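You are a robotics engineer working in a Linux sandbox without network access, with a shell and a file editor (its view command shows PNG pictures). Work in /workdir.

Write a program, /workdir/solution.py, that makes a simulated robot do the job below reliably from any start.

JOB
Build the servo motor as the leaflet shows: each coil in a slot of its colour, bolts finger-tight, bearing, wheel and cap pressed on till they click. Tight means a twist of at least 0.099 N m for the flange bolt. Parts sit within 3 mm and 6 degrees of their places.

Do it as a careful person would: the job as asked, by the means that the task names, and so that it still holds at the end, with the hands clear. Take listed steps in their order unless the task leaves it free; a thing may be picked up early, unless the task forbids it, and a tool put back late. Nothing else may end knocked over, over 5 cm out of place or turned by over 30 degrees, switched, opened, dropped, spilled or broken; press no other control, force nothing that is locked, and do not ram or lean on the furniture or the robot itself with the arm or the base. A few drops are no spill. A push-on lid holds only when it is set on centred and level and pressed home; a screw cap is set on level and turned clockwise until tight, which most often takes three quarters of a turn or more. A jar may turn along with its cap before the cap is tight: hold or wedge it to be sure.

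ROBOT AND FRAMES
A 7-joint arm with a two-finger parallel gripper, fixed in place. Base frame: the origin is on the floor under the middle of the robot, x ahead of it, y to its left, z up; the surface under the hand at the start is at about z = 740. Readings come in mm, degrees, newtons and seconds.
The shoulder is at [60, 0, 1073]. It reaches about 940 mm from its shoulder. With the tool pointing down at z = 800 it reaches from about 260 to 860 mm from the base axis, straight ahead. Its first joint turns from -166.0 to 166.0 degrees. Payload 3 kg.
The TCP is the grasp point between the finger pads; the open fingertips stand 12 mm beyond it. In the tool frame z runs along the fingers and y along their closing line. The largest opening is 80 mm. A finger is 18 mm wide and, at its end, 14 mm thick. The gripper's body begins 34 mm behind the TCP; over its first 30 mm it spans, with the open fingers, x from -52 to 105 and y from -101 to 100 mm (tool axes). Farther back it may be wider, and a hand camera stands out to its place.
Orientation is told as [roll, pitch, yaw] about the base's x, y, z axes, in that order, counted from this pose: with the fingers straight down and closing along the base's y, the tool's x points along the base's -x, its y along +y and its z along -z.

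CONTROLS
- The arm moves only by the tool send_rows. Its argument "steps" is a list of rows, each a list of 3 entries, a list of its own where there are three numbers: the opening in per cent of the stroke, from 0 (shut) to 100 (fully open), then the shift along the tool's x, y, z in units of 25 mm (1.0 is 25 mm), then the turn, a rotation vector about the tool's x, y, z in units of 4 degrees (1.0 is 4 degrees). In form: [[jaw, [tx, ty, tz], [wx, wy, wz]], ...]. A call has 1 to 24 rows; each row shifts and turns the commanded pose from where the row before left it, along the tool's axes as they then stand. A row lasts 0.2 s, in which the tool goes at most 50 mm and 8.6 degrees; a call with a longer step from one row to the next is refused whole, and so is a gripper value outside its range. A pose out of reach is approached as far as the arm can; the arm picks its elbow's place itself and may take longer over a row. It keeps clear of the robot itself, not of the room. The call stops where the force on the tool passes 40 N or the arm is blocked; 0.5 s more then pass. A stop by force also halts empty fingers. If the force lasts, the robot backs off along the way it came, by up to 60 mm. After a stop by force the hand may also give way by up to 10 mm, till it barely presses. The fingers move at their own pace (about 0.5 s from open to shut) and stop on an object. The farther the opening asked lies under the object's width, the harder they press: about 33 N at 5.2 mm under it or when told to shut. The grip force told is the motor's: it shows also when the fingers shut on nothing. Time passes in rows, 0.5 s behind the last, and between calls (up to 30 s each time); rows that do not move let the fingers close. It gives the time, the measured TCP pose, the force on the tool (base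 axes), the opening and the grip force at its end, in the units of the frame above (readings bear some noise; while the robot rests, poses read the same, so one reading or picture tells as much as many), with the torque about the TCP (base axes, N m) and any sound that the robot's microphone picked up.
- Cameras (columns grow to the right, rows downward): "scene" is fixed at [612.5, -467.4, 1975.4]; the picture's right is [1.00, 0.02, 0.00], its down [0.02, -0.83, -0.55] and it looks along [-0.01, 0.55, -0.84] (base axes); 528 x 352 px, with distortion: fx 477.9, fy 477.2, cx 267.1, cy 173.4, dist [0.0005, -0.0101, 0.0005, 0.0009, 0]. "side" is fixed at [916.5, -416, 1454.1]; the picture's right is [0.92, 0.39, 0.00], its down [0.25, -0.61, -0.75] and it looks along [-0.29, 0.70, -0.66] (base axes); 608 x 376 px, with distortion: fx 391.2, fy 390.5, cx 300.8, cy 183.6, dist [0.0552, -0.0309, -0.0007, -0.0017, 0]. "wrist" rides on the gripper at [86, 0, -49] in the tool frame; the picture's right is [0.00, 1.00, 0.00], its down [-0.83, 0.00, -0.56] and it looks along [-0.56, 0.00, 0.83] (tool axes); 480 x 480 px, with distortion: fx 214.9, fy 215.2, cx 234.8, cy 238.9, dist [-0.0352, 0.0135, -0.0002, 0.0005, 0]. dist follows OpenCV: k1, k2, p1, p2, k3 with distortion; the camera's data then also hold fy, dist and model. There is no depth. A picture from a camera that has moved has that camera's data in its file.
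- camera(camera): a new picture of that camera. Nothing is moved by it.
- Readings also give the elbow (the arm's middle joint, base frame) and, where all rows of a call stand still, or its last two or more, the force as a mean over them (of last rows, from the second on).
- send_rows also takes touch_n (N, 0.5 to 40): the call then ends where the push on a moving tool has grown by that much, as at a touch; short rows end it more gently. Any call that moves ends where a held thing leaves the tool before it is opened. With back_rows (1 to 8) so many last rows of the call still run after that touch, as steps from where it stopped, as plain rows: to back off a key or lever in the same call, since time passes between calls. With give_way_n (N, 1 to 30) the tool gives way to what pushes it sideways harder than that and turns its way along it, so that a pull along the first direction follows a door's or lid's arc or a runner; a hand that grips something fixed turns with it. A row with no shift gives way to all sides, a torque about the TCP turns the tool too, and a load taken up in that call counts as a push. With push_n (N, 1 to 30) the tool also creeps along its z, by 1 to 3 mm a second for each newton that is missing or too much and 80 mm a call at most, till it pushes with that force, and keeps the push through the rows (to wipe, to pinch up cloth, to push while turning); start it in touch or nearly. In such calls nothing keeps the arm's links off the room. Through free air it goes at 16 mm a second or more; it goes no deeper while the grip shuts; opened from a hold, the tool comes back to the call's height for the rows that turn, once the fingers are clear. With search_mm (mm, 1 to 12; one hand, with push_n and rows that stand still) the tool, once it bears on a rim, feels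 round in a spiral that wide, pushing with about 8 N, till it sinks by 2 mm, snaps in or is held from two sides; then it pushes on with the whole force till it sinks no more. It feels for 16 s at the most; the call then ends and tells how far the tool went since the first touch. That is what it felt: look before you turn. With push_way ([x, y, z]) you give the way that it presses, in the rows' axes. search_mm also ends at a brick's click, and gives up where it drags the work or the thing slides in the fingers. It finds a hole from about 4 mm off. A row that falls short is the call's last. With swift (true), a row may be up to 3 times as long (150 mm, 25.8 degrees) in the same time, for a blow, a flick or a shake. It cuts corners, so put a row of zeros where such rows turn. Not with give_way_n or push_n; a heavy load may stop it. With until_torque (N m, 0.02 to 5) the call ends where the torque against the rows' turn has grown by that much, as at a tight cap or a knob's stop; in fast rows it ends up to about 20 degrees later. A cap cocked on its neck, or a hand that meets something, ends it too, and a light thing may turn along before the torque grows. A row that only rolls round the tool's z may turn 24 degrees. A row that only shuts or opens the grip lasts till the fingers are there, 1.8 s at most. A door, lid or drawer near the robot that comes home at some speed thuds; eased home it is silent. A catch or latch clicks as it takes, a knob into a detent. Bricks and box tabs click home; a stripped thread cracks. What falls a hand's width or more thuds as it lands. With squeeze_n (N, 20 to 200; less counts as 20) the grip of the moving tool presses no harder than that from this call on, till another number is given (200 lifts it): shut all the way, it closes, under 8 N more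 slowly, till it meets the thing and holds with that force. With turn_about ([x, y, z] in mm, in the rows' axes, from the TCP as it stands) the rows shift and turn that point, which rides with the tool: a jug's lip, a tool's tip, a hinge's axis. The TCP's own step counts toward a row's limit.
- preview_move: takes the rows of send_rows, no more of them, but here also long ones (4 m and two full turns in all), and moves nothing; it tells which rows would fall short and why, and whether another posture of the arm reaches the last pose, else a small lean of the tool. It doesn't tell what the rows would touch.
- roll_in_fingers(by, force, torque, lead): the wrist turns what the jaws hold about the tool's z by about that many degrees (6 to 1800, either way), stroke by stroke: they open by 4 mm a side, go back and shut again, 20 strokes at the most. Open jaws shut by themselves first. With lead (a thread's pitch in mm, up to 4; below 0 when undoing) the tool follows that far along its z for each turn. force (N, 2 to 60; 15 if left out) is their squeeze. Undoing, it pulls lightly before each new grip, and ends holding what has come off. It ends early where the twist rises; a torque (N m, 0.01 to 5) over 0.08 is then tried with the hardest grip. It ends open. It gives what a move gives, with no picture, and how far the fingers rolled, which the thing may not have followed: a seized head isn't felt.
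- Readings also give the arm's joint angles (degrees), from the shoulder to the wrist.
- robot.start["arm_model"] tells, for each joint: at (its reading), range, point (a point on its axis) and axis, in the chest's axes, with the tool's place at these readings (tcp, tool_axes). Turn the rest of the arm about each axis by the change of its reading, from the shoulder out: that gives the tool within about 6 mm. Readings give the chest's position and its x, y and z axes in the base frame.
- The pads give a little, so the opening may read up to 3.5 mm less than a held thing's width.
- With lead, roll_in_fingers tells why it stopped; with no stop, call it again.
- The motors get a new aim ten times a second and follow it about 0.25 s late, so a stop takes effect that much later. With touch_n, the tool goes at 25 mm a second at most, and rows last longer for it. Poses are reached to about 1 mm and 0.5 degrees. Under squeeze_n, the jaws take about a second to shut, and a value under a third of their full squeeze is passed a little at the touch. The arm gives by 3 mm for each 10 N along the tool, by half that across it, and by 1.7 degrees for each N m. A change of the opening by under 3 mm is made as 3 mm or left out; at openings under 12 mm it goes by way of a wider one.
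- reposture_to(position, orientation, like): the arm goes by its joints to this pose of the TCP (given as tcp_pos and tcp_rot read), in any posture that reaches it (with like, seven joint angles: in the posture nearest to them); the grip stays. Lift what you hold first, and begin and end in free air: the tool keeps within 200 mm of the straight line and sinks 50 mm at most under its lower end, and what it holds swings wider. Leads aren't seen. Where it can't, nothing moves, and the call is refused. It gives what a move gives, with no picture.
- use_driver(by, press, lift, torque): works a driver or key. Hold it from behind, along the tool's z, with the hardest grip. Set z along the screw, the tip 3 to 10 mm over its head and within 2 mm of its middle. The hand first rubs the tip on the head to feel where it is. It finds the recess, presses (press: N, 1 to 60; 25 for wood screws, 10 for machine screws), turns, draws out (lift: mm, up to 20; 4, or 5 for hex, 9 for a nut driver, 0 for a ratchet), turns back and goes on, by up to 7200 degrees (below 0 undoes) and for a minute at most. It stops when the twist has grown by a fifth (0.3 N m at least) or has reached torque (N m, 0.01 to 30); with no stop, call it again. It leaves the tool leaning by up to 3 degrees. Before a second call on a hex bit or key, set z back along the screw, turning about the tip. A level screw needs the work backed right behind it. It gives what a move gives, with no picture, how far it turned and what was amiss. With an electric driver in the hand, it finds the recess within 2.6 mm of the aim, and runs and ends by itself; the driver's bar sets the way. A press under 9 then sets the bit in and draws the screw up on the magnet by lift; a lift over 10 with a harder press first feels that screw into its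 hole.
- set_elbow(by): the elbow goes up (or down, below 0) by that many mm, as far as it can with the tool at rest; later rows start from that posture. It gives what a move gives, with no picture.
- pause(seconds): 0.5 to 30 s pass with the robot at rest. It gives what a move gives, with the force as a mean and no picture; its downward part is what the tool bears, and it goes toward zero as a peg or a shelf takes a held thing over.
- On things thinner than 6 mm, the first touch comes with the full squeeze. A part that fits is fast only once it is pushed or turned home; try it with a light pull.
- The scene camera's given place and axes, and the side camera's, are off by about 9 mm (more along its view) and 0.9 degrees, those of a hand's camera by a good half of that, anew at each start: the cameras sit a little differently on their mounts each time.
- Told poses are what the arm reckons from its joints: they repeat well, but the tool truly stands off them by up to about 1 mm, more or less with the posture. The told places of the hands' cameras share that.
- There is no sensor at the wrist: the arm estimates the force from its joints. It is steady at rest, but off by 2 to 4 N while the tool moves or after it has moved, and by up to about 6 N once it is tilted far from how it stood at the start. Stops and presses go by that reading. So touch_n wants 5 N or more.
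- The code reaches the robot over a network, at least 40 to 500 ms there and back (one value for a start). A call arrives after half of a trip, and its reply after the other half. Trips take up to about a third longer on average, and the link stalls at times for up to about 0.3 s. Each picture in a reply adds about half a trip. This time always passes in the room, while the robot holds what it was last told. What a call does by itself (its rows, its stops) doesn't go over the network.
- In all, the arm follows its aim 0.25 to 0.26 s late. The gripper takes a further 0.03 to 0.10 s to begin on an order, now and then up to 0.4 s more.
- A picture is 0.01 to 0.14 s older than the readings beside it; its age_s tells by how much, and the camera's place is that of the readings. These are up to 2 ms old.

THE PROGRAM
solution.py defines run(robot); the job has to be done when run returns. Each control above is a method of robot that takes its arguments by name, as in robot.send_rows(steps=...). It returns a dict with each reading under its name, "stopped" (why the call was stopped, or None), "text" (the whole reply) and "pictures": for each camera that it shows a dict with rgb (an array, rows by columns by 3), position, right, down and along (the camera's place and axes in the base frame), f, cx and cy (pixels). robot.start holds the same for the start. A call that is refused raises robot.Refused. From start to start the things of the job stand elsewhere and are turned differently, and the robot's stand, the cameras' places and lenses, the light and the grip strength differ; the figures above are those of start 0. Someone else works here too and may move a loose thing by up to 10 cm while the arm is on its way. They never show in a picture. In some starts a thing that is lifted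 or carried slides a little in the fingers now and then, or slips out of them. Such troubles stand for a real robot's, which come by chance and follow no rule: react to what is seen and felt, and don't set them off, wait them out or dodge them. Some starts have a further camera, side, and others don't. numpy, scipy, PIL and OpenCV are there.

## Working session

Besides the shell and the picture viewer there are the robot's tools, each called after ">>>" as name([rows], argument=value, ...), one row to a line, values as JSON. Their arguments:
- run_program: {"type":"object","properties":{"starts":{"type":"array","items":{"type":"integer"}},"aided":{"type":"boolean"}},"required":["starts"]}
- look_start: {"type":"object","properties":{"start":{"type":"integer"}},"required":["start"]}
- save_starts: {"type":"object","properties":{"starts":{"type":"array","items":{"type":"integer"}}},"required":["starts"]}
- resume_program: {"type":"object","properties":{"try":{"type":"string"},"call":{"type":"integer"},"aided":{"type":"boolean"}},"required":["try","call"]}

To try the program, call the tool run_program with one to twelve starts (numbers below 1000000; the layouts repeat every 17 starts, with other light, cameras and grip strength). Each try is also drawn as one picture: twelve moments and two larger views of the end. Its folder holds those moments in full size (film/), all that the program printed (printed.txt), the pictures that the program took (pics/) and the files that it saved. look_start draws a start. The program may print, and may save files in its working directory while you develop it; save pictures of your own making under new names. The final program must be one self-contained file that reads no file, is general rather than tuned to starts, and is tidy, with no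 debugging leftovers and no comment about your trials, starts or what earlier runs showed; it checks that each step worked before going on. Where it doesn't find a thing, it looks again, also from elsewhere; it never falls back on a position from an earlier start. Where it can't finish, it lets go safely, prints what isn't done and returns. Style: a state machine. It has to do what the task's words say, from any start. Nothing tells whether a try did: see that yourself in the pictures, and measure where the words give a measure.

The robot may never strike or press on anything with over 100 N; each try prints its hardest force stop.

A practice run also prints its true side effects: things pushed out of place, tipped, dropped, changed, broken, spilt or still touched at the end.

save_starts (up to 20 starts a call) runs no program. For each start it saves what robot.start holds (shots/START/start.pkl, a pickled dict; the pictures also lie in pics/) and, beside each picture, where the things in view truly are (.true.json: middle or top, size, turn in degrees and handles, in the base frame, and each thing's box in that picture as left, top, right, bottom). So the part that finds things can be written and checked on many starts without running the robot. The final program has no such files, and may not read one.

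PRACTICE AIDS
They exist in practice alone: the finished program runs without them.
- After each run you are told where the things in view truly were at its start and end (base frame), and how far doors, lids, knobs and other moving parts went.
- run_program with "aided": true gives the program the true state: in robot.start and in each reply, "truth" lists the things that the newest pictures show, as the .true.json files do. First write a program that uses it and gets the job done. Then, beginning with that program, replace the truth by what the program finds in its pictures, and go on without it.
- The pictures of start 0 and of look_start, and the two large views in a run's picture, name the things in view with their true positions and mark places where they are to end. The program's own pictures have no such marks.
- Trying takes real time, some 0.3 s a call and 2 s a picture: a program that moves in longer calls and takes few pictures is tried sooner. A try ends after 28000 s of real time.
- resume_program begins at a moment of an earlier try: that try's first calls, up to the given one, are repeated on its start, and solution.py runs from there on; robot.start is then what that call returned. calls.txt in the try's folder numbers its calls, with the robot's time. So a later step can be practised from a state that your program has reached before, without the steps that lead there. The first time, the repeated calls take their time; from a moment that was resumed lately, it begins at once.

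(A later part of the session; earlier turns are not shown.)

View /workdir/v/lay0.png

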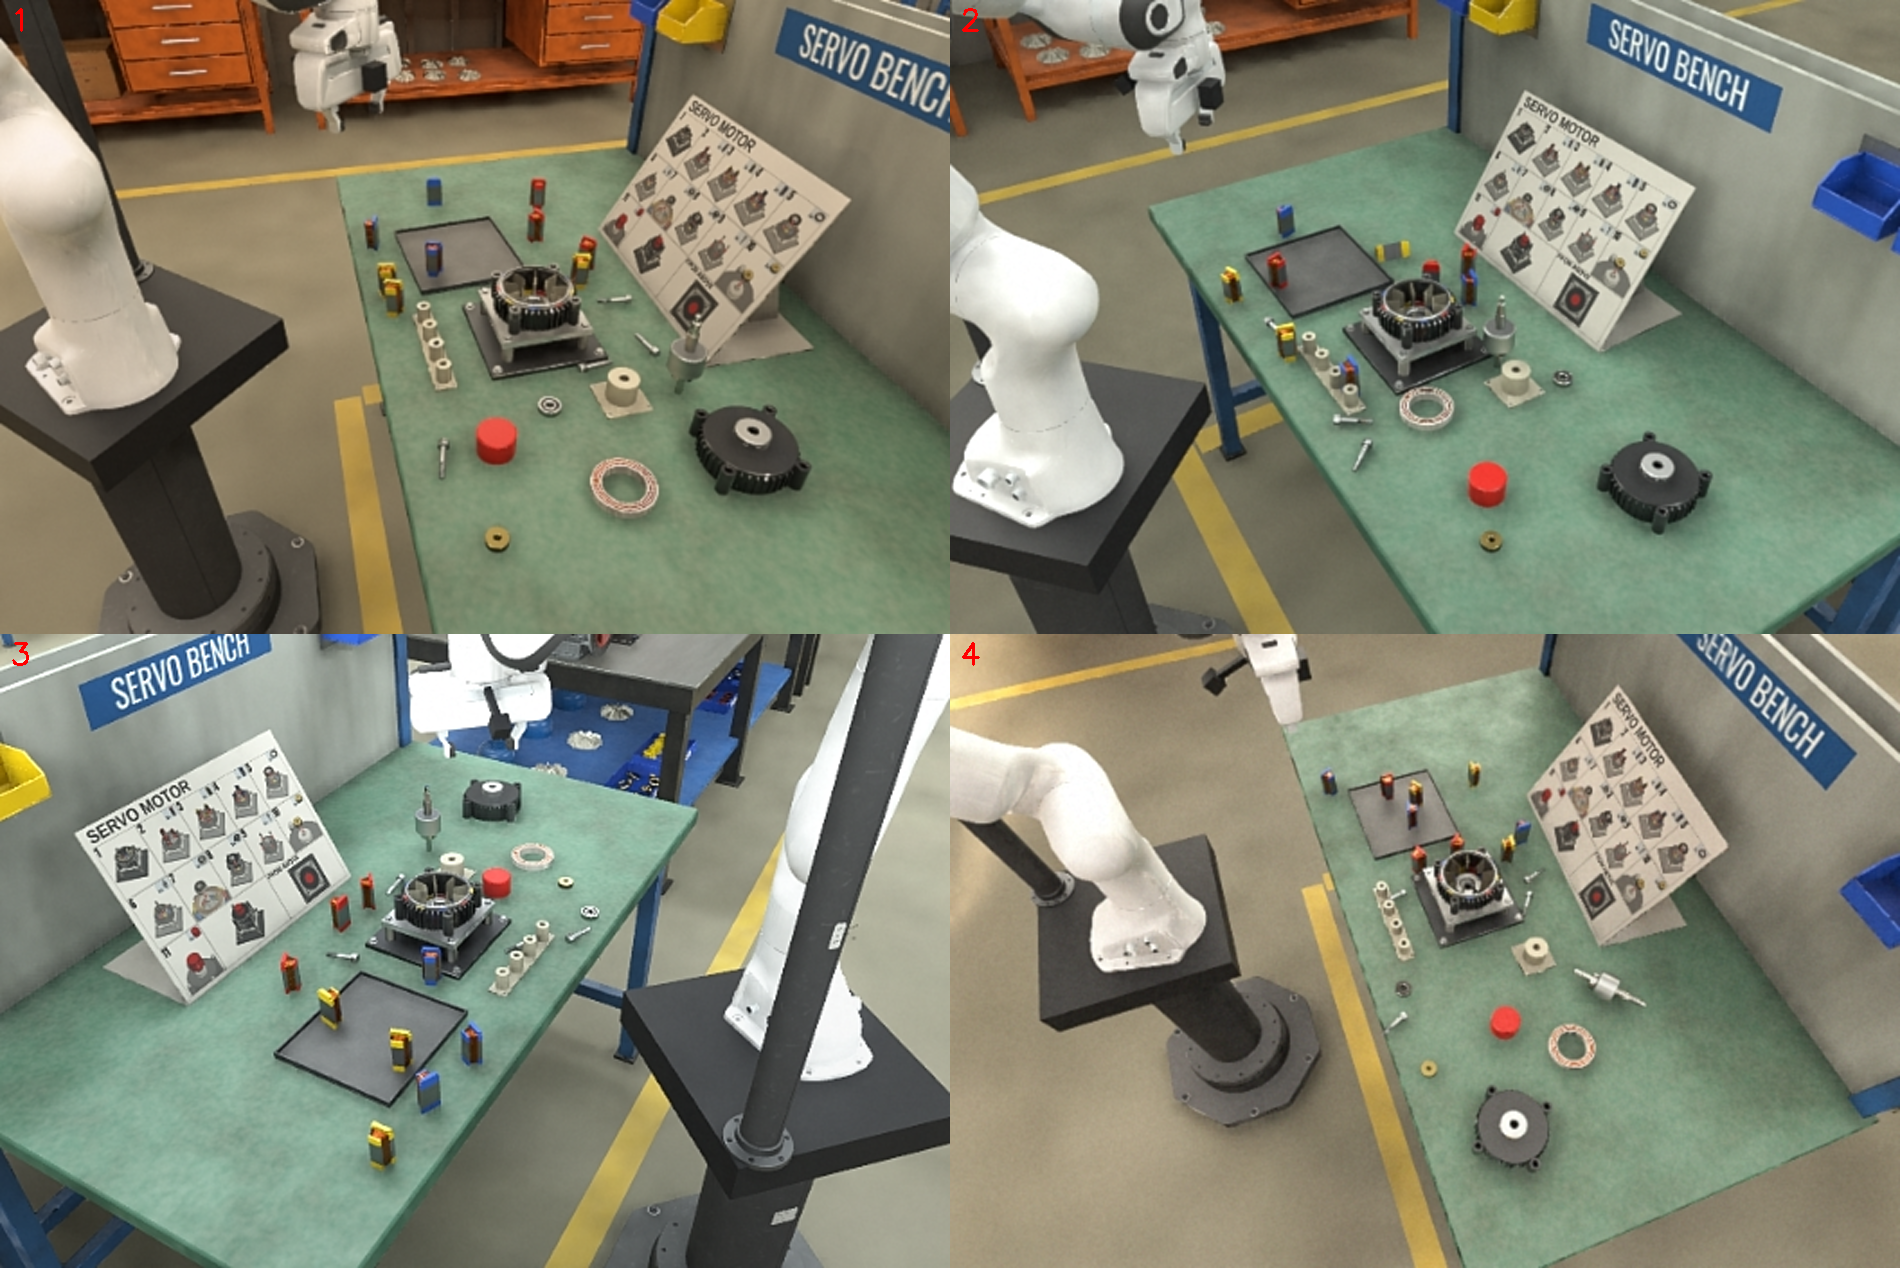

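View /workdir/v/lay1.png

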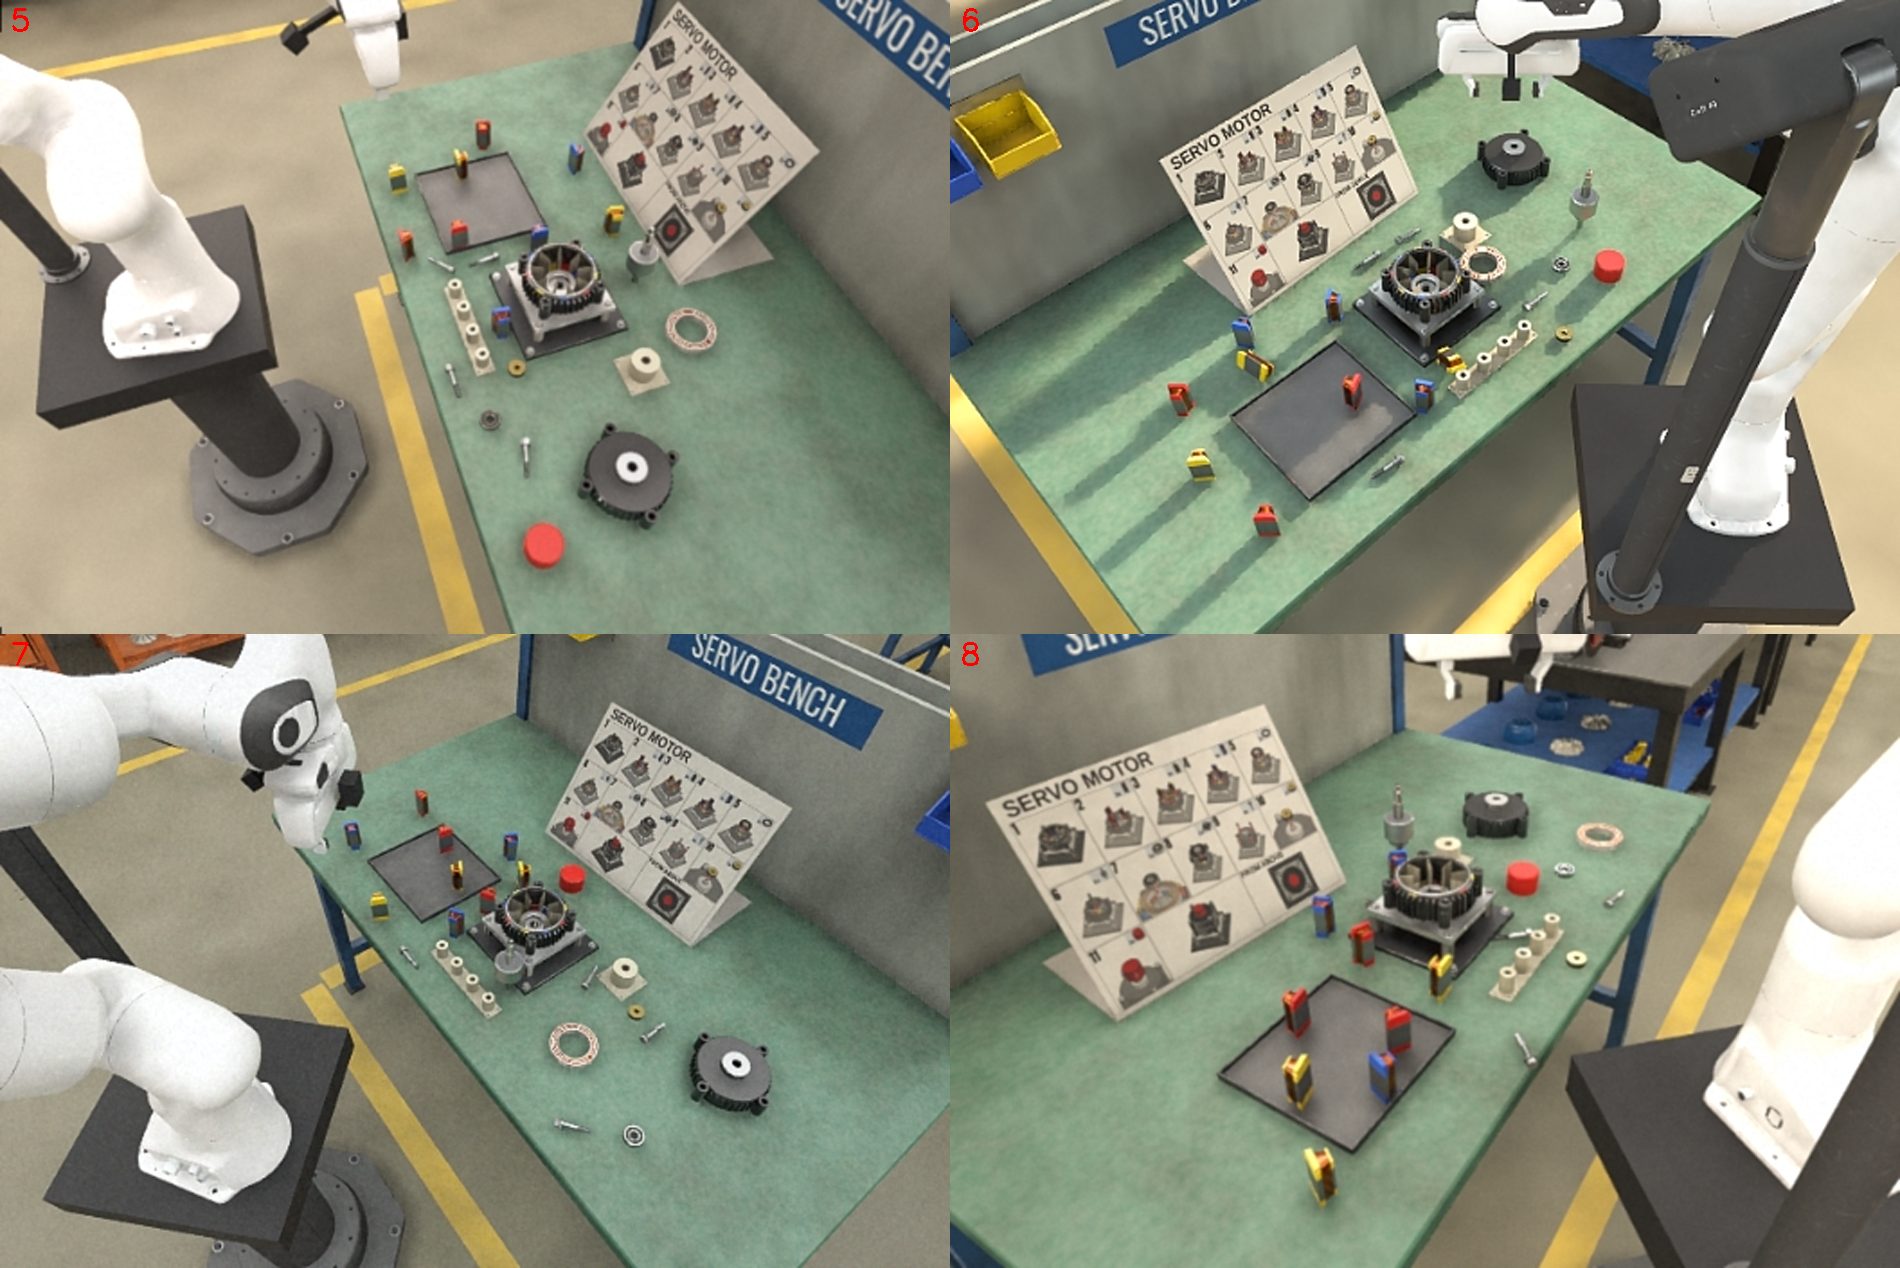

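View /workdir/v/lay2.png

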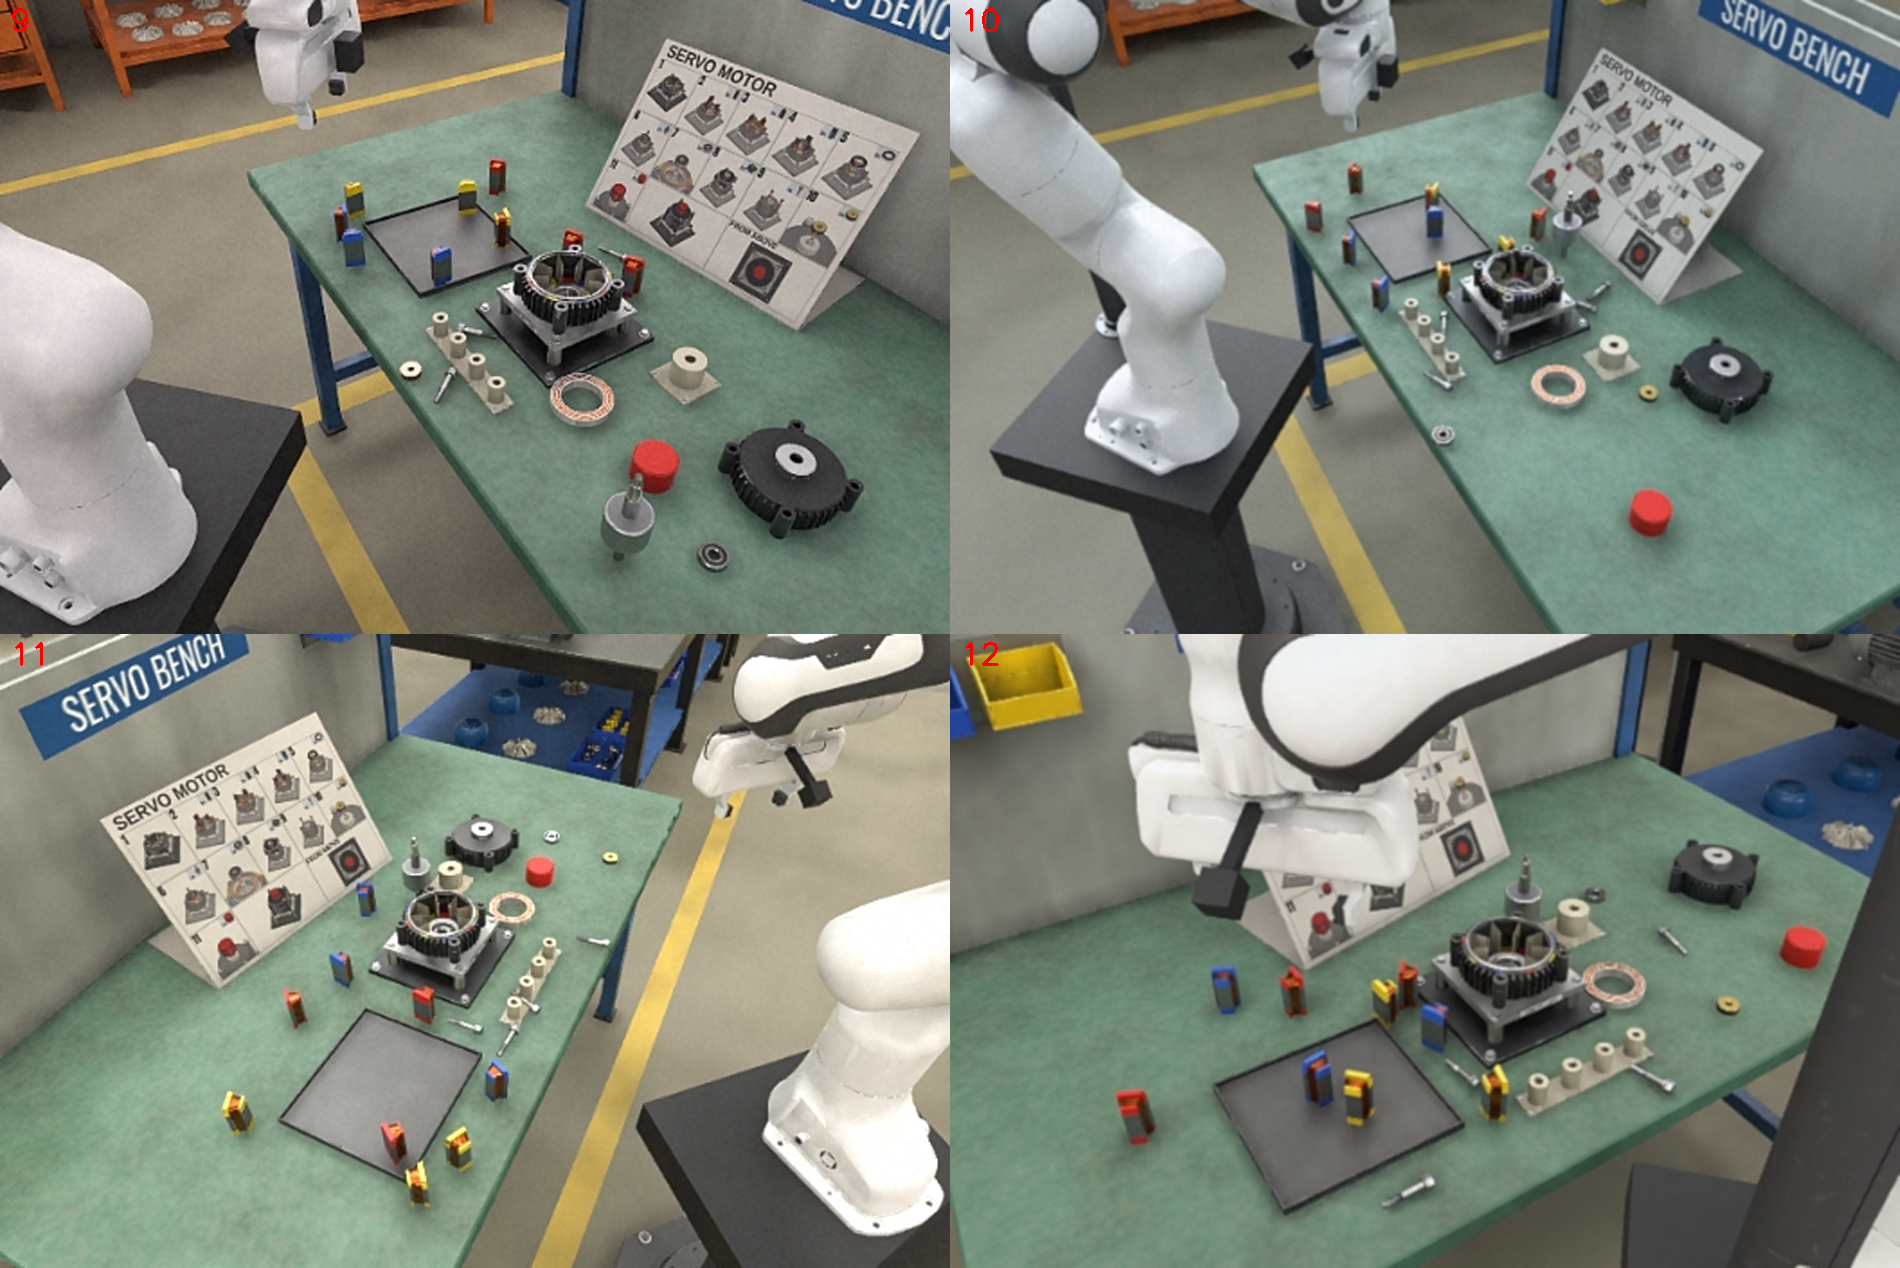

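View /workdir/v/lay3.png

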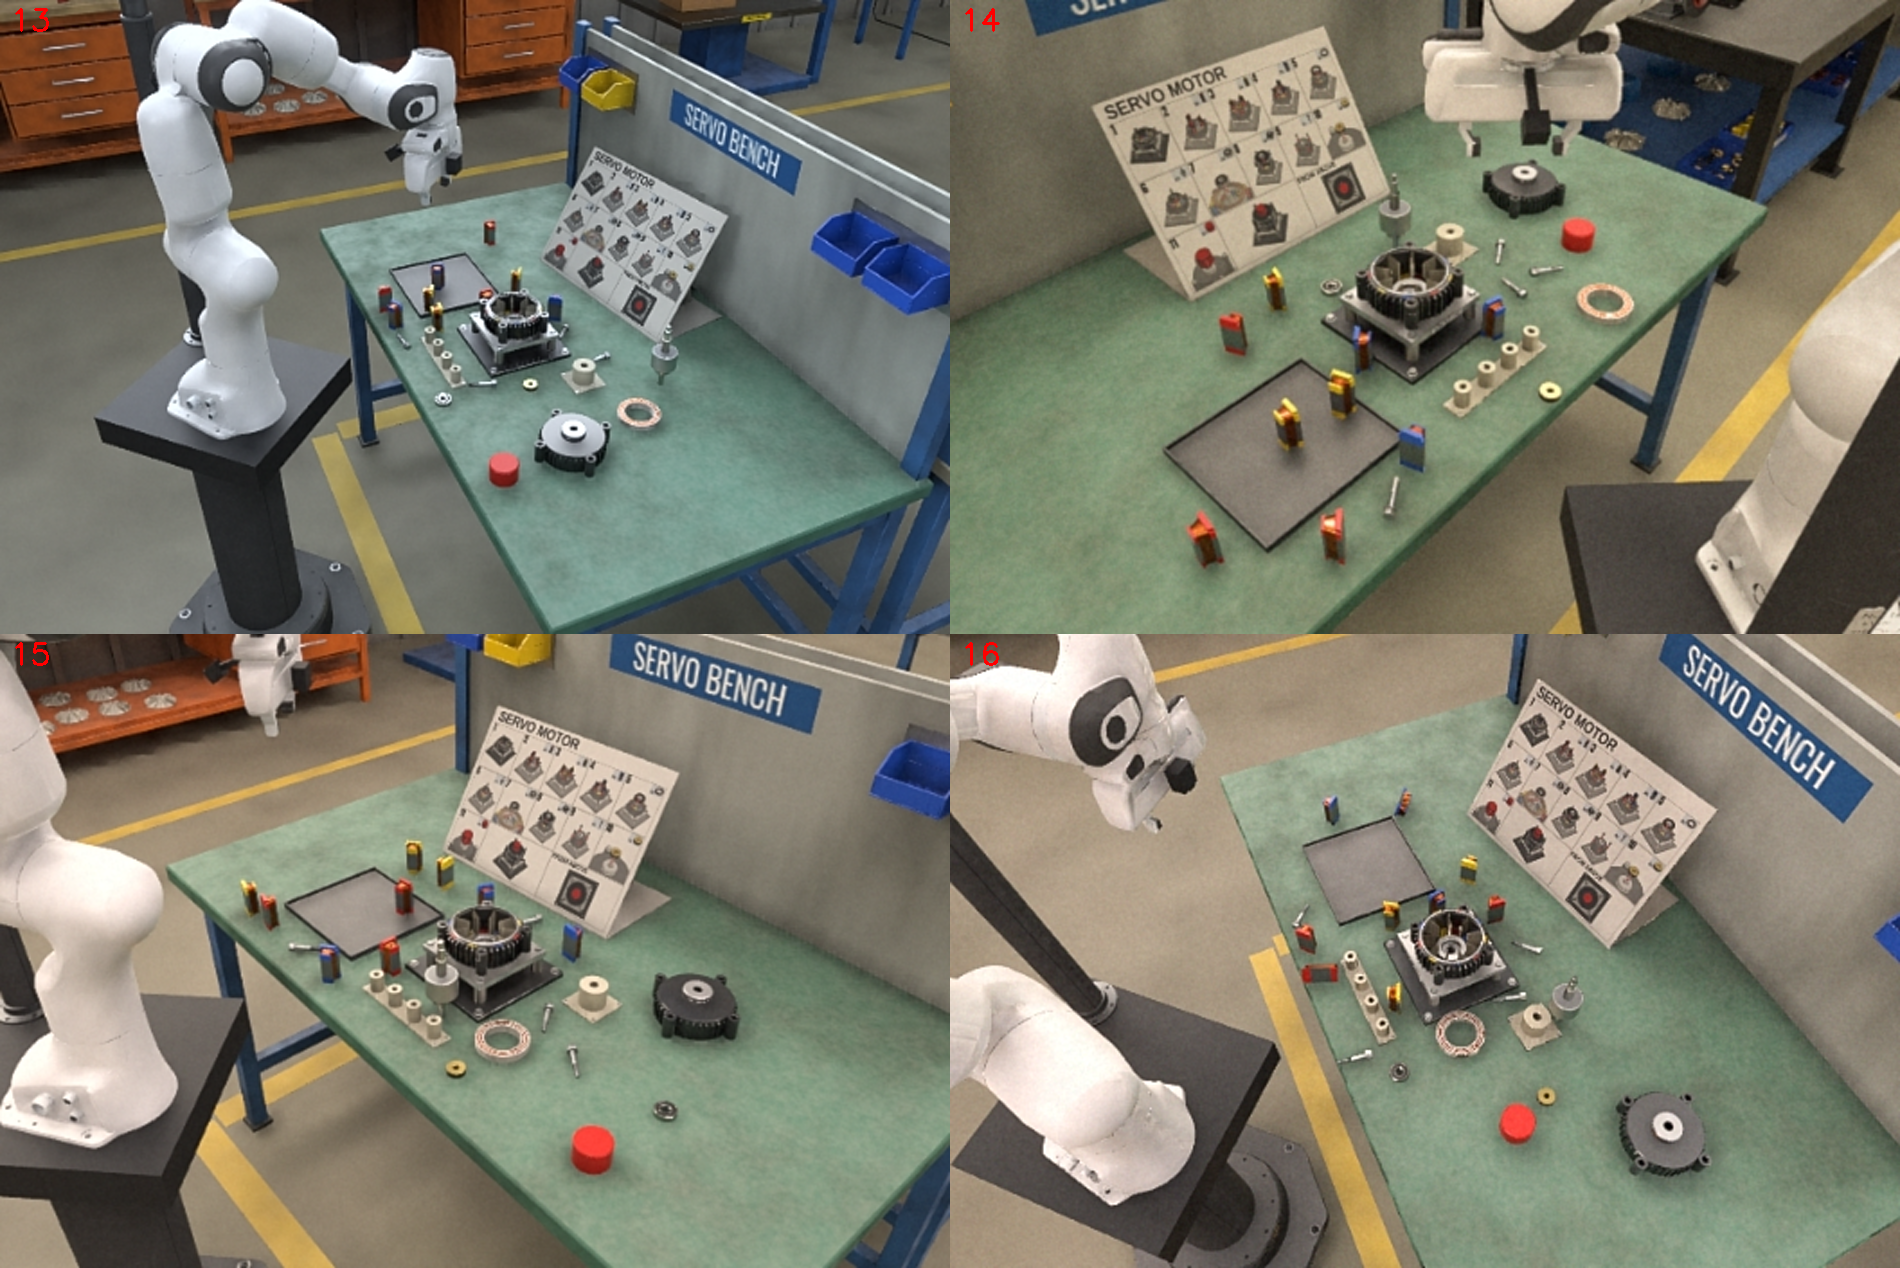

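```bash
cd /workdir; python3 -c "
import json,pickle,glob,numpy as np
for s in range(17):
    d=pickle.load(open(f'shots/{s}/start.pkl','rb'))
    T={}
    for f in glob.glob(f'shots/{s}/pics/*.true.json'):
        for t in json.load(open(f))['things']:
            T[(t['name'],tuple(t['centre']))]=t
    sh=np.array(d['chest position'])+np.array(d['arm_model']['point'][0])
    print('==',s,'tcp',d['tcp_pos'],d['tcp_rot'],'sh',sh, len(T))
    o=[]
    for k,t in sorted(T.items()):
        c=t['centre']; r=np.hypot(c[0]-sh[0],c[1]-sh[1])
        if ('coil' in t['name'] and t['tilt']==0 and r>330 and r<750) : continue
        o.append('%s(%d,%d,%d r%d t%d)'%(t['name'].split()[-1] if 'coil' not in t['name'] else t['name'],*c,r,t['tilt']))
    print(' '.join(o))
print(set((k[0],tuple(t['size'])) for k,t in T.items()))
"
```

```text
== 0 tcp [337.8, 446.3, 1051.1] [0.0, 0.0, 0.0] sh [6.0000e+01 1.0000e-01 1.0728e+03] 16
ring(714,410,747 r771 t0) bolt(177,467,746 r481 t85) bolt(450,319,746 r503 t85) bolt(613,160,746 r575 t85) housing(946,93,766 r890 t0) bearing(777,123,745 r727 t0) rotor(873,292,810 r863 t0) yellow coil(536,447,772 r652 t21)
== 1 tcp [206.2, 399.2, 1032.7] [0.0, 0.0, 0.0] sh [6.000e+01 1.000e-01 1.073e+03] 16
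ring(762,170,747 r722 t0) bolt(548,96,746 r497 t85) bolt(614,536,746 r770 t85) bolt(649,364,746 r692 t85) housing(879,299,766 r871 t0) red coil(351,781,771 r833 t0) red coil(528,610,771 r768 t0) bearing(626,250,745 r618 t0) rotor(771,376,810 r804 t0)
== 2 tcp [104.9, 408.6, 1072.6] [0.1, -0.2, 0.2] sh [  59.9    0.  1073. ] 16
ring(512,238,747 r510 t0) bolt(223,363,746 r397 t85) bolt(412,189,746 r399 t85) bolt(444,125,746 r403 t85) housing(848,166,766 r805 t0) bearing(704,356,745 r735 t0) rotor(597,366,810 r649 t0) yellow coil(351,631,751 r694 t90)
== 3 tcp [363.9, 393.5, 1092.8] [-0.1, -0.2, 0.1] sh [ 6.0000e+01 -3.0000e-01  1.0731e+03] 16
ring(576,228,747 r564 t0) bolt(313,339,749 r423 t80) bolt(319,232,746 r347 t85) bolt(368,631,746 r702 t85) housing(801,243,766 r779 t0) red coil(316,716,771 r760 t0) bearing(371,190,745 r364 t0) rotor(667,413,810 r734 t0)
== 4 tcp [400.9, 88.5, 1105.5] [0.0, 0.0, 0.0] sh [ 6.0100e+01 -1.0000e-01  1.0729e+03] 16
blue coil(819,-42,771 r760 t0) ring(709,-513,747 r827 t0) bolt(507,-98,748 r457 t90) bolt(762,-207,746 r731 t85) bolt(810,-144,746 r763 t85) housing(548,-608,766 r779 t0) bearing(462,-301,745 r502 t0) rotor(821,-438,765 r877 t90)
== 5 tcp [435.1, 29.5, 1096.5] [0.0, 0.0, 0.0] sh [6.000e+01 1.000e-01 1.073e+03] 16
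blue coil(813,92,771 r758 t0) ring(836,-330,747 r843 t0) bolt(485,-59,746 r429 t85) bolt(498,-445,746 r624 t85) bolt(560,-75,746 r505 t85) housing(623,-520,766 r766 t0) bearing(468,-371,745 r551 t0) rotor(798,-203,810 r765 t0) yellow coil(810,-87,771 r755 t0)
== 6 tcp [443.9, 340.3, 1106.6] [0.0, 0.0, 0.0] sh [5.9900e+01 1.0000e-01 1.0731e+03] 16
blue coil(236,757,771 r777 t0) ring(413,361,747 r504 t0) bolt(3,510,746 r513 t85) bolt(333,270,746 r383 t85) bolt(486,497,746 r654 t85) housing(687,297,766 r693 t0) red coil(101,838,771 r838 t0) bearing(417,220,745 r419 t0) rotor(517,179,810 r490 t0) yellow coil(-11,783,771 r786 t0) yellow coil(185,736,751 r746 t90) yellow coil(191,417,765 r437 t55)
== 7 tcp [156.2, 352.7, 1087.8] [0.0, 0.0, 0.0] sh [ 5.9900e+01 -1.0000e-01  1.0729e+03] 16
blue coil(391,685,771 r760 t0) ring(552,239,747 r547 t0) bolt(235,378,746 r416 t85) bolt(575,386,746 r643 t85) bolt(687,287,746 r689 t85) housing(805,221,766 r777 t0) red coil(171,804,771 r811 t0) bearing(653,96,745 r600 t0) rotor(426,344,810 r502 t0)
== 8 tcp [408.9, 261.4, 1116.7] [0.0, 0.0, 0.0] sh [ 6.0100e+01 -2.0000e-01  1.0729e+03] 16
ring(646,-35,747 r586 t0) bolt(181,270,746 r296 t85) bolt(403,210,746 r402 t85) bolt(461,20,746 r401 t85) housing(751,128,766 r702 t0) bearing(556,67,745 r500 t0) rotor(664,329,810 r687 t0)
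== 9 tcp [144.1, 432.7, 1058.8] [0.1, 0.0, 0.0] sh [ 6.000e+01 -2.000e-01  1.073e+03] 16
ring(505,317,747 r546 t0) bolt(328,298,746 r400 t85) bolt(345,409,746 r498 t85) bolt(512,647,746 r789 t85) housing(749,246,766 r731 t0) red coil(286,792,771 r823 t0) bearing(668,130,745 r621 t0) rotor(572,109,810 r523 t0)
== 10 tcp [209.5, 378.6, 1094.5] [0.0, 0.0, 0.0] sh [  59.9    0.  1073.1] 16
ring(564,238,747 r557 t0) bolt(356,316,746 r433 t85) bolt(383,195,746 r377 t85) bolt(564,440,746 r669 t85) housing(800,317,766 r805 t0) bearing(424,92,745 r375 t0) rotor(507,568,810 r722 t0)
== 11 tcp [392.6, -28.7, 1031.9] [0.0, 0.0, 0.0] sh [ 6.000e+01 -1.000e-01  1.073e+03] 16
blue coil(677,489,771 r787 t0) ring(591,243,747 r584 t0) bolt(321,354,746 r439 t85) bolt(370,404,746 r509 t85) bolt(383,302,748 r442 t90) housing(789,230,766 r764 t0) red coil(468,639,771 r758 t0) bearing(774,85,745 r719 t0) rotor(676,392,810 r730 t0) yellow coil(310,734,771 r775 t0)
== 12 tcp [42.5, 520.0, 1107.8] [-0.1, 0.0, 0.1] sh [5.9900e+01 1.0000e-01 1.0731e+03] 16
blue coil(291,732,771 r767 t0) ring(443,256,747 r460 t0) bolt(67,437,746 r436 t85) bolt(287,201,746 r303 t85) bolt(561,180,746 r532 t85) housing(735,124,766 r686 t0) bearing(654,295,745 r663 t0) rotor(525,390,810 r606 t0)
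== 13 tcp [262.8, 448.6, 1039.5] [0.0, 0.0, 0.0] sh [  60.1    0.  1073. ] 16
ring(761,254,747 r745 t0) bolt(244,302,746 r353 t85) bolt(453,230,746 r455 t85) bolt(551,452,751 r667 t98) housing(670,121,766 r621 t0) red coil(261,773,771 r798 t0) bearing(400,157,745 r374 t0) rotor(779,369,810 r808 t0)
== 14 tcp [371.9, 271.8, 1070.4] [-0.1, 0.0, 0.0] sh [ 5.990e+01 -1.000e-01  1.073e+03] 16
ring(483,101,747 r435 t0) bolt(151,416,746 r425 t85) bolt(528,231,746 r522 t85) bolt(618,243,746 r608 t85) housing(795,181,766 r757 t0) bearing(537,507,745 r696 t0) rotor(638,409,810 r708 t0)
== 15 tcp [192.5, 487.8, 1097.2] [0.0, 0.0, 0.0] sh [ 5.9900e+01 -1.0000e-01  1.0729e+03] 16
ring(569,147,747 r529 t0) bolt(230,352,746 r391 t85) bolt(595,464,746 r708 t85) bolt(633,204,746 r608 t85) housing(857,238,766 r831 t0) bearing(794,28,745 r734 t0) rotor(475,202,810 r461 t0)
== 16 tcp [-48.4, 410.5, 1036.0] [0.0, 0.0, 0.1] sh [  60.    0. 1073.] 16
blue coil(167,804,751 r811 t90) ring(450,334,747 r513 t0) bolt(92,463,746 r464 t85) bolt(302,234,746 r336 t85) bolt(508,429,746 r620 t85) housing(789,277,766 r779 t0) red coil(180,361,751 r380 t90) bearing(379,236,745 r396 t0) rotor(599,421,810 r683 t0)
{('yellow coil', (21.0, 31.0, 61.0)), ('sealed bearing', (32.0, 32.0, 10.0)), ('red coil', (21.0, 31.0, 61.0)), ('flange bolt', (16.0, 16.0, 57.0)), ('blue coil', (21.0, 31.0, 61.0)), ('servo rotor', (50.0, 50.0, 141.0)), ('busbar ring', (81.0, 81.0, 14.0)), ('rear housing', (116.0, 116.0, 52.0))}
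```

```bash
cd /workdir; cat > dev.py <<'EOF'
import numpy as np, cv2, pickle, json, glob
def K(p): return np.array([[p['f'],0,p['cx']],[0,p.get('fy',p['f']),p['cy']],[0,0,1.]])
def Rc(p): return np.array([p['right'],p['down'],p['along']],float).T
def ray(p,uv):
    n=cv2.undistortPoints(np.array(uv,float).reshape(-1,1,2),K(p),np.array(p['dist'],float)).reshape(-1,2)
    d=np.c_[n,np.ones(len(n))]@Rc(p).T
    return d/np.linalg.norm(d,axis=1)[:,None]
def onz(p,uv,z):
    d=ray(p,uv); o=np.array(p['position'])
    return o+d*((z-o[2])/d[:,2])[:,None]
def tri(obs):
    A=np.zeros((3,3));b=np.zeros(3)
    for p,uv in obs:
        d=ray(p,[uv])[0];M=np.eye(3)-np.outer(d,d);A+=M;b+=M@np.array(p['position'])
    return np.linalg.solve(A,b)
def start(s): return pickle.load(open(f'/workdir/shots/{s}/start.pkl','rb'))
EOF
python3 -c "
from dev import *
d=start(0)['pictures']
for a,b in [((952,55),(1210,118)),((1260,280),(1477,325)),((843,295),(1050,370)),((827,500),(905,485)),((1005,593),(1073,636)),((660,595),(711,537)),((762,686),(758,642)),((908,878),(800,878)),((817,764),(778,741))]:
    print(tri([(d['scene'],np.array(a)/3),(d['side'],np.array(b)/3)]).round())
"
```

```text
[ 746.  745. 1015.]
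[1007.  435. 1016.]
[640. 641. 766.]
[620. 295. 855.]
[790. 224. 809.]
[465. 225. 798.]
[565. 127. 803.]
[693. -55. 814.]
[616.  60. 784.]
```

```bash
cd /workdir; cat > xlib.py <<'EOF'
import numpy as np, cv2, pickle, time
from scipy.spatial.transform import Rotation as Rot
R0=np.diag([-1.,1.,-1.])
def rpy(r): return Rot.from_euler('xyz',r,degrees=True).as_matrix()@R0
def torpy(R): return Rot.from_matrix(R@R0).as_euler('xyz',degrees=True)
def down(yaw): return rpy([0,0,yaw])
CAMP=np.array([86.,0,-49.]); CAMR=np.array([[0,1,0],[-0.8269,0,-0.5623],[-0.5623,0,0.8269]]).T
class Arm:
    def __init__(s,robot):
        s.r=robot; s.jaw=100; s.take(robot.start); s.log=[]
    def take(s,d):
        s.d=d; s.p=np.array(d['tcp_pos'],float); s.R=rpy(d['tcp_rot']); return d
    def rows(s,p,R,step=45,ang=8,n=None,p0=None,Rs=None):
        p0=s.p if p0 is None else p0; Rs=s.R if Rs is None else Rs
        dp=np.array(p,float)-p0; w=Rot.from_matrix(Rs.T@R).as_rotvec()
        if n is None: n=int(max(1,np.ceil(np.linalg.norm(dp)/step),np.ceil(np.degrees(np.linalg.norm(w))/ang)))
        out=[];Rc=Rs
        for i in range(n):
            out.append([float(s.jaw),(Rc.T@dp/n/25).tolist(),(np.degrees(w)/n/4).tolist()])
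            Rc=Rc@Rot.from_rotvec(w/n).as_matrix()
        return out
    def go(s,p,R=None,step=45,ang=8,**k):
        R=s.R if R is None else R
        rows=s.rows(p,R,step,ang)
        while rows:
            t=time.time()
            d=s.take(s.r.send_rows(steps=rows[:24],**k)); rows=rows[24:]
            print('go',np.round(p,1),'->',d['tcp_pos'],d['tcp_rot'],'err',np.round(np.degrees(Rot.from_matrix(s.R.T@R).as_rotvec()),2),'F',d['contact_force'],'w',d['grip_width'],d['stopped'],'t',d['time'],list(d.get('pictures',{})),round(time.time()-t,2))
            if d['stopped']: break
        return d
    def grip(s,w,n=1,**k):
        s.jaw=w/80*100
        d=s.take(s.r.send_rows(steps=[[float(s.jaw),[0,0,0],[0,0,0]]]*n,**k))
        print('grip',w,'->',d['grip_width'],d['grasp_force'],d['tcp_pos'],d['contact_force'],d['stopped'],d['time'])
        return d
    def pic(s,tag='',cam='wrist'):
        t=time.time()
        d=s.r.camera(camera=cam); p=dict(d['pictures'][cam])
        p['tcp']=s.p.copy();p['R']=s.R.copy();p['tag']=tag;p['truth']=d.get('truth'); p['w']=s.d['grip_width']
        s.log.append(p); print('pic',len(s.log)-1,tag,round(time.time()-t,2), d.get('time'))
        return p
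    def campose(s,c,target,right=None,yaw=None):
        a=np.array(target,float)-c;a/=np.linalg.norm(a)
        if right is None: right=np.array([-np.sin(np.radians(yaw)),np.cos(np.radians(yaw)),0])
        r=right-a*(a@right);r/=np.linalg.norm(r);dn=np.cross(a,r)
        R=np.c_[r,dn,a]@CAMR.T
        return np.array(c)-R@CAMP,R
    def save(s,n='log.pkl'):
        pickle.dump(s.log,open(n,'wb'))
EOF
cat > e1.py <<'EOF'
def run(robot):
    A=Arm(robot)
    print([m for m in dir(robot) if not m.startswith('_')])
    print(robot.start.get('truth'))
    d=A.go(A.p+[0,0,20],down(40))
    print(d['text']); print(d.keys())
    TL=np.array([746,745,990.]);TR=np.array([1007,435,990.]);BL=np.array([640,641,745.])
    ex=TR-TL;ey=BL-TL;n=np.cross(ey,ex);n/=np.linalg.norm(n);print(n)
    for u,v,dist in [(.5,.5,300),(.25,.35,190),(.5,.35,190),(.75,.35,190),(.75,.6,190),(.5,.6,190),(.25,.6,190)]:
        t=TL+u*ex+v*ey
        c=t+dist*np.array([-.766*.75,-.643*.75,.66])
        p,R=A.campose(c,t,yaw=40)
        A.go(p,R); A.pic('leaf')
    A.go([500,250,1050],down(40))
    t=np.array([615,300,830.])
    for c in [t+[0,0,230],t+[-60,-50,170],t+[-100,-80,120]]:
        p,R=A.campose(c,t,yaw=40)
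        A.go(p,R); A.pic('motor')
    A.save()
EOF
cat xlib.py e1.py > solution.py
```

```text
(no output)
```

>>> run_program(starts=[0], aided=true)

```text
start 0: the program ran to its end; ended at 22 s after 22 calls; force stops 0; side effects: none; picture: runs/002_start0/film.png
truly, at the start (base frame, mm): red coil middle [539.0, 412.0, 771.0], turned 109.0 degrees; yellow coil middle [359.0, 252.0, 771.0], turned -91.0 degrees; blue coil middle [252.0, 390.0, 771.0], turned 40.0 degrees; red coil middle [353.0, 674.0, 771.0], turned 42.0 degrees; yellow coil middle [536.0, 447.0, 772.0], turned -45.0 degrees; blue coil middle [392.0, 505.0, 774.0], turned 51.0 degrees; red coil middle [223.0, 598.0, 771.0], turned 149.0 degrees; yellow coil middle [527.0, 227.0, 771.0], turned 136.0 degrees; blue coil middle [489.0, 594.0, 771.0], turned -49.0 degrees; servo rotor middle [873.0, 292.0, 810.0], turned -6.0 degrees; busbar ring middle [714.0, 410.0, 747.0], turned 64.0 degrees; rear housing middle [946.0, 93.0, 766.0], turned 6.0 degrees; sealed bearing middle [777.0, 123.0, 745.0], turned -57.0 degrees; flange bolt middle [177.0, 467.0, 746.0], turned -151.0 degrees; flange bolt middle [613.0, 160.0, 746.0], turned -30.0 degrees; flange bolt middle [450.0, 319.0, 746.0], turned 20.0 degrees
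truly, at the end (base frame, mm): red coil middle [539.0, 412.0, 771.0], turned 109.0 degrees; yellow coil middle [359.0, 252.0, 771.0], turned -91.0 degrees; blue coil middle [252.0, 390.0, 771.0], turned 40.0 degrees; red coil middle [353.0, 674.0, 771.0], turned 42.0 degrees; yellow coil middle [536.0, 447.0, 772.0], turned -45.0 degrees; blue coil middle [392.0, 505.0, 774.0], turned 51.0 degrees; red coil middle [223.0, 598.0, 771.0], turned 149.0 degrees; yellow coil middle [527.0, 227.0, 771.0], turned 136.0 degrees; blue coil middle [489.0, 594.0, 771.0], turned -49.0 degrees; servo rotor middle [873.0, 292.0, 810.0], turned -6.0 degrees; busbar ring middle [714.0, 410.0, 747.0], turned 64.0 degrees; rear housing middle [946.0, 93.0, 766.0], turned 6.0 degrees; sealed bearing middle [777.0, 123.0, 745.0], turned -57.0 degrees; flange bolt middle [177.0, 467.0, 746.0], turned -151.0 degrees; flange bolt middle [613.0, 160.0, 746.0], turned -30.0 degrees; flange bolt middle [450.0, 319.0, 746.0], turned 20.0 degrees
0.0, 40.0] err [ 0.1  0.  -0. ] F [1.5, 0.1, -2.2] w 80.0 None t 1.8 [] 1.33
time: 1.8
tcp_pos: [337.7, 446.7, 1071.0]
tcp_rot: [0.1, 0.0, 40.0]
contact_force: [1.5, 0.1, -2.2]
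moment: [0.05, 0.23, 0.03]
grip_width: 80.0
grasp_force: 0.0
joint angles: [58.0, -3.6, 0.1, 122.9, 0.1, 60.7, 18.0]
elbow: [93.0, 53.1, 1393.9]
joints allow a turn about the tool's z of: [100.0, -220.0]
chest position: [-0.0, 0.1, 1072.8]
chest axes: [[1.0, 0.0, 0.0], [0.0, 1.0, 0.0], [0.0, 0.0, 1.0]]
dict_keys(['stopped', 'text', 'time', 'tcp_pos', 'tcp_rot', 'contact_force', 'moment', 'grip_width', 'grasp_force', 'joint angles', 'elbow', "joints allow a turn about the tool's z of", 'chest position', 'chest axes', 'truth', 'pictures'])
[-0.65469648 -0.5512122   0.51724039]
go [ 724.3  454.7 1039.5] -> [724.1, 455.7, 1041.2] [-0.2, -14.2, 40.1] err [-0.18 -0.24  0.09] F [1.8, -3.1, -2.7] w 80.0 None t 5.0 [] 2.3
pic 0 leaf 1.25 None
go [ 738.1  600.9 1003.6] -> [729.5, 513.6, 1025.2] [-0.2, -14.5, 40.1] err [-0.18  0.06  0.09] F [-1.0, -1.8, -1.1] w 80.0 None t 7.2 [] 2.15
pic 1 leaf 1.07 None
go [ 803.4  523.4 1003.6] -> [730.4, 513.7, 1023.5] [-0.2, -14.5, 40.1] err [-0.18  0.06  0.09] F [-0.1, -1.9, -0.6] w 80.0 None t 8.2 [] 0.85
pic 2 leaf 0.89 None
go [ 868.6  445.9 1003.6] -> [732.6, 511.0, 1022.5] [-0.1, -14.5, 40.1] err [-0.08  0.06  0.09] F [0.3, -0.4, -2.4] w 80.0 None t 9.1 [] 0.77
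pic 3 leaf 0.88 None
go [842.1 419.9 942.4] -> [744.0, 498.3, 1012.8] [-0.1, -14.5, 40.0] err [-0.11  0.06 -0.  ] F [0.7, -1.5, -2.3] w 80.0 None t 10.1 [] 0.92
pic 4 leaf 0.85 None
go [776.9 497.4 942.4] -> [746.5, 497.4, 1003.6] [-0.1, -14.5, 40.1] err [-0.08  0.06  0.09] F [0.0, -1.6, -1.7] w 80.0 None t 11.0 [] 1.11
pic 5 leaf 0.81 None
go [711.6 574.9 942.4] -> [737.8, 513.3, 989.3] [-0.1, -14.6, 39.9] err [-0.13  0.16 -0.1 ] F [1.0, -0.7, -1.3] w 80.0 None t 12.1 [] 1.03
pic 6 leaf 0.82 None
go [ 500  250 1050] -> [500.3, 250.5, 1051.0] [0.1, 0.1, 39.9] err [ 0.1 -0.1 -0.1] F [-0.5, -0.8, -2.0] w 80.0 None t 15.9 [] 2.51
go [648.4 328.  971.1] -> [645.3, 326.7, 971.1] [-0.1, 33.4, 40.1] err [-0.16  0.82  0.08] F [0.6, 0.9, -2.4] w 80.0 None t 17.8 [] 2.21
pic 7 motor 1.17 None
go [613.8 299.2 937.4] -> [612.1, 298.2, 938.4] [0.2, 9.6, 39.7] err [ 0.32 -0.06 -0.25] F [2.3, 1.2, -1.6] w 80.0 None t 19.4 [] 1.27
pic 8 motor 1.17 None
go [588.5 279.7 921. ] -> [588.9, 279.7, 921.2] [-0.7, -13.0, 39.7] err [0.04 0.36 0.25] F [1.2, -1.3, -1.7] w 80.0 None t 21.5 [] 1.39
pic 9 motor 1.53 None
```

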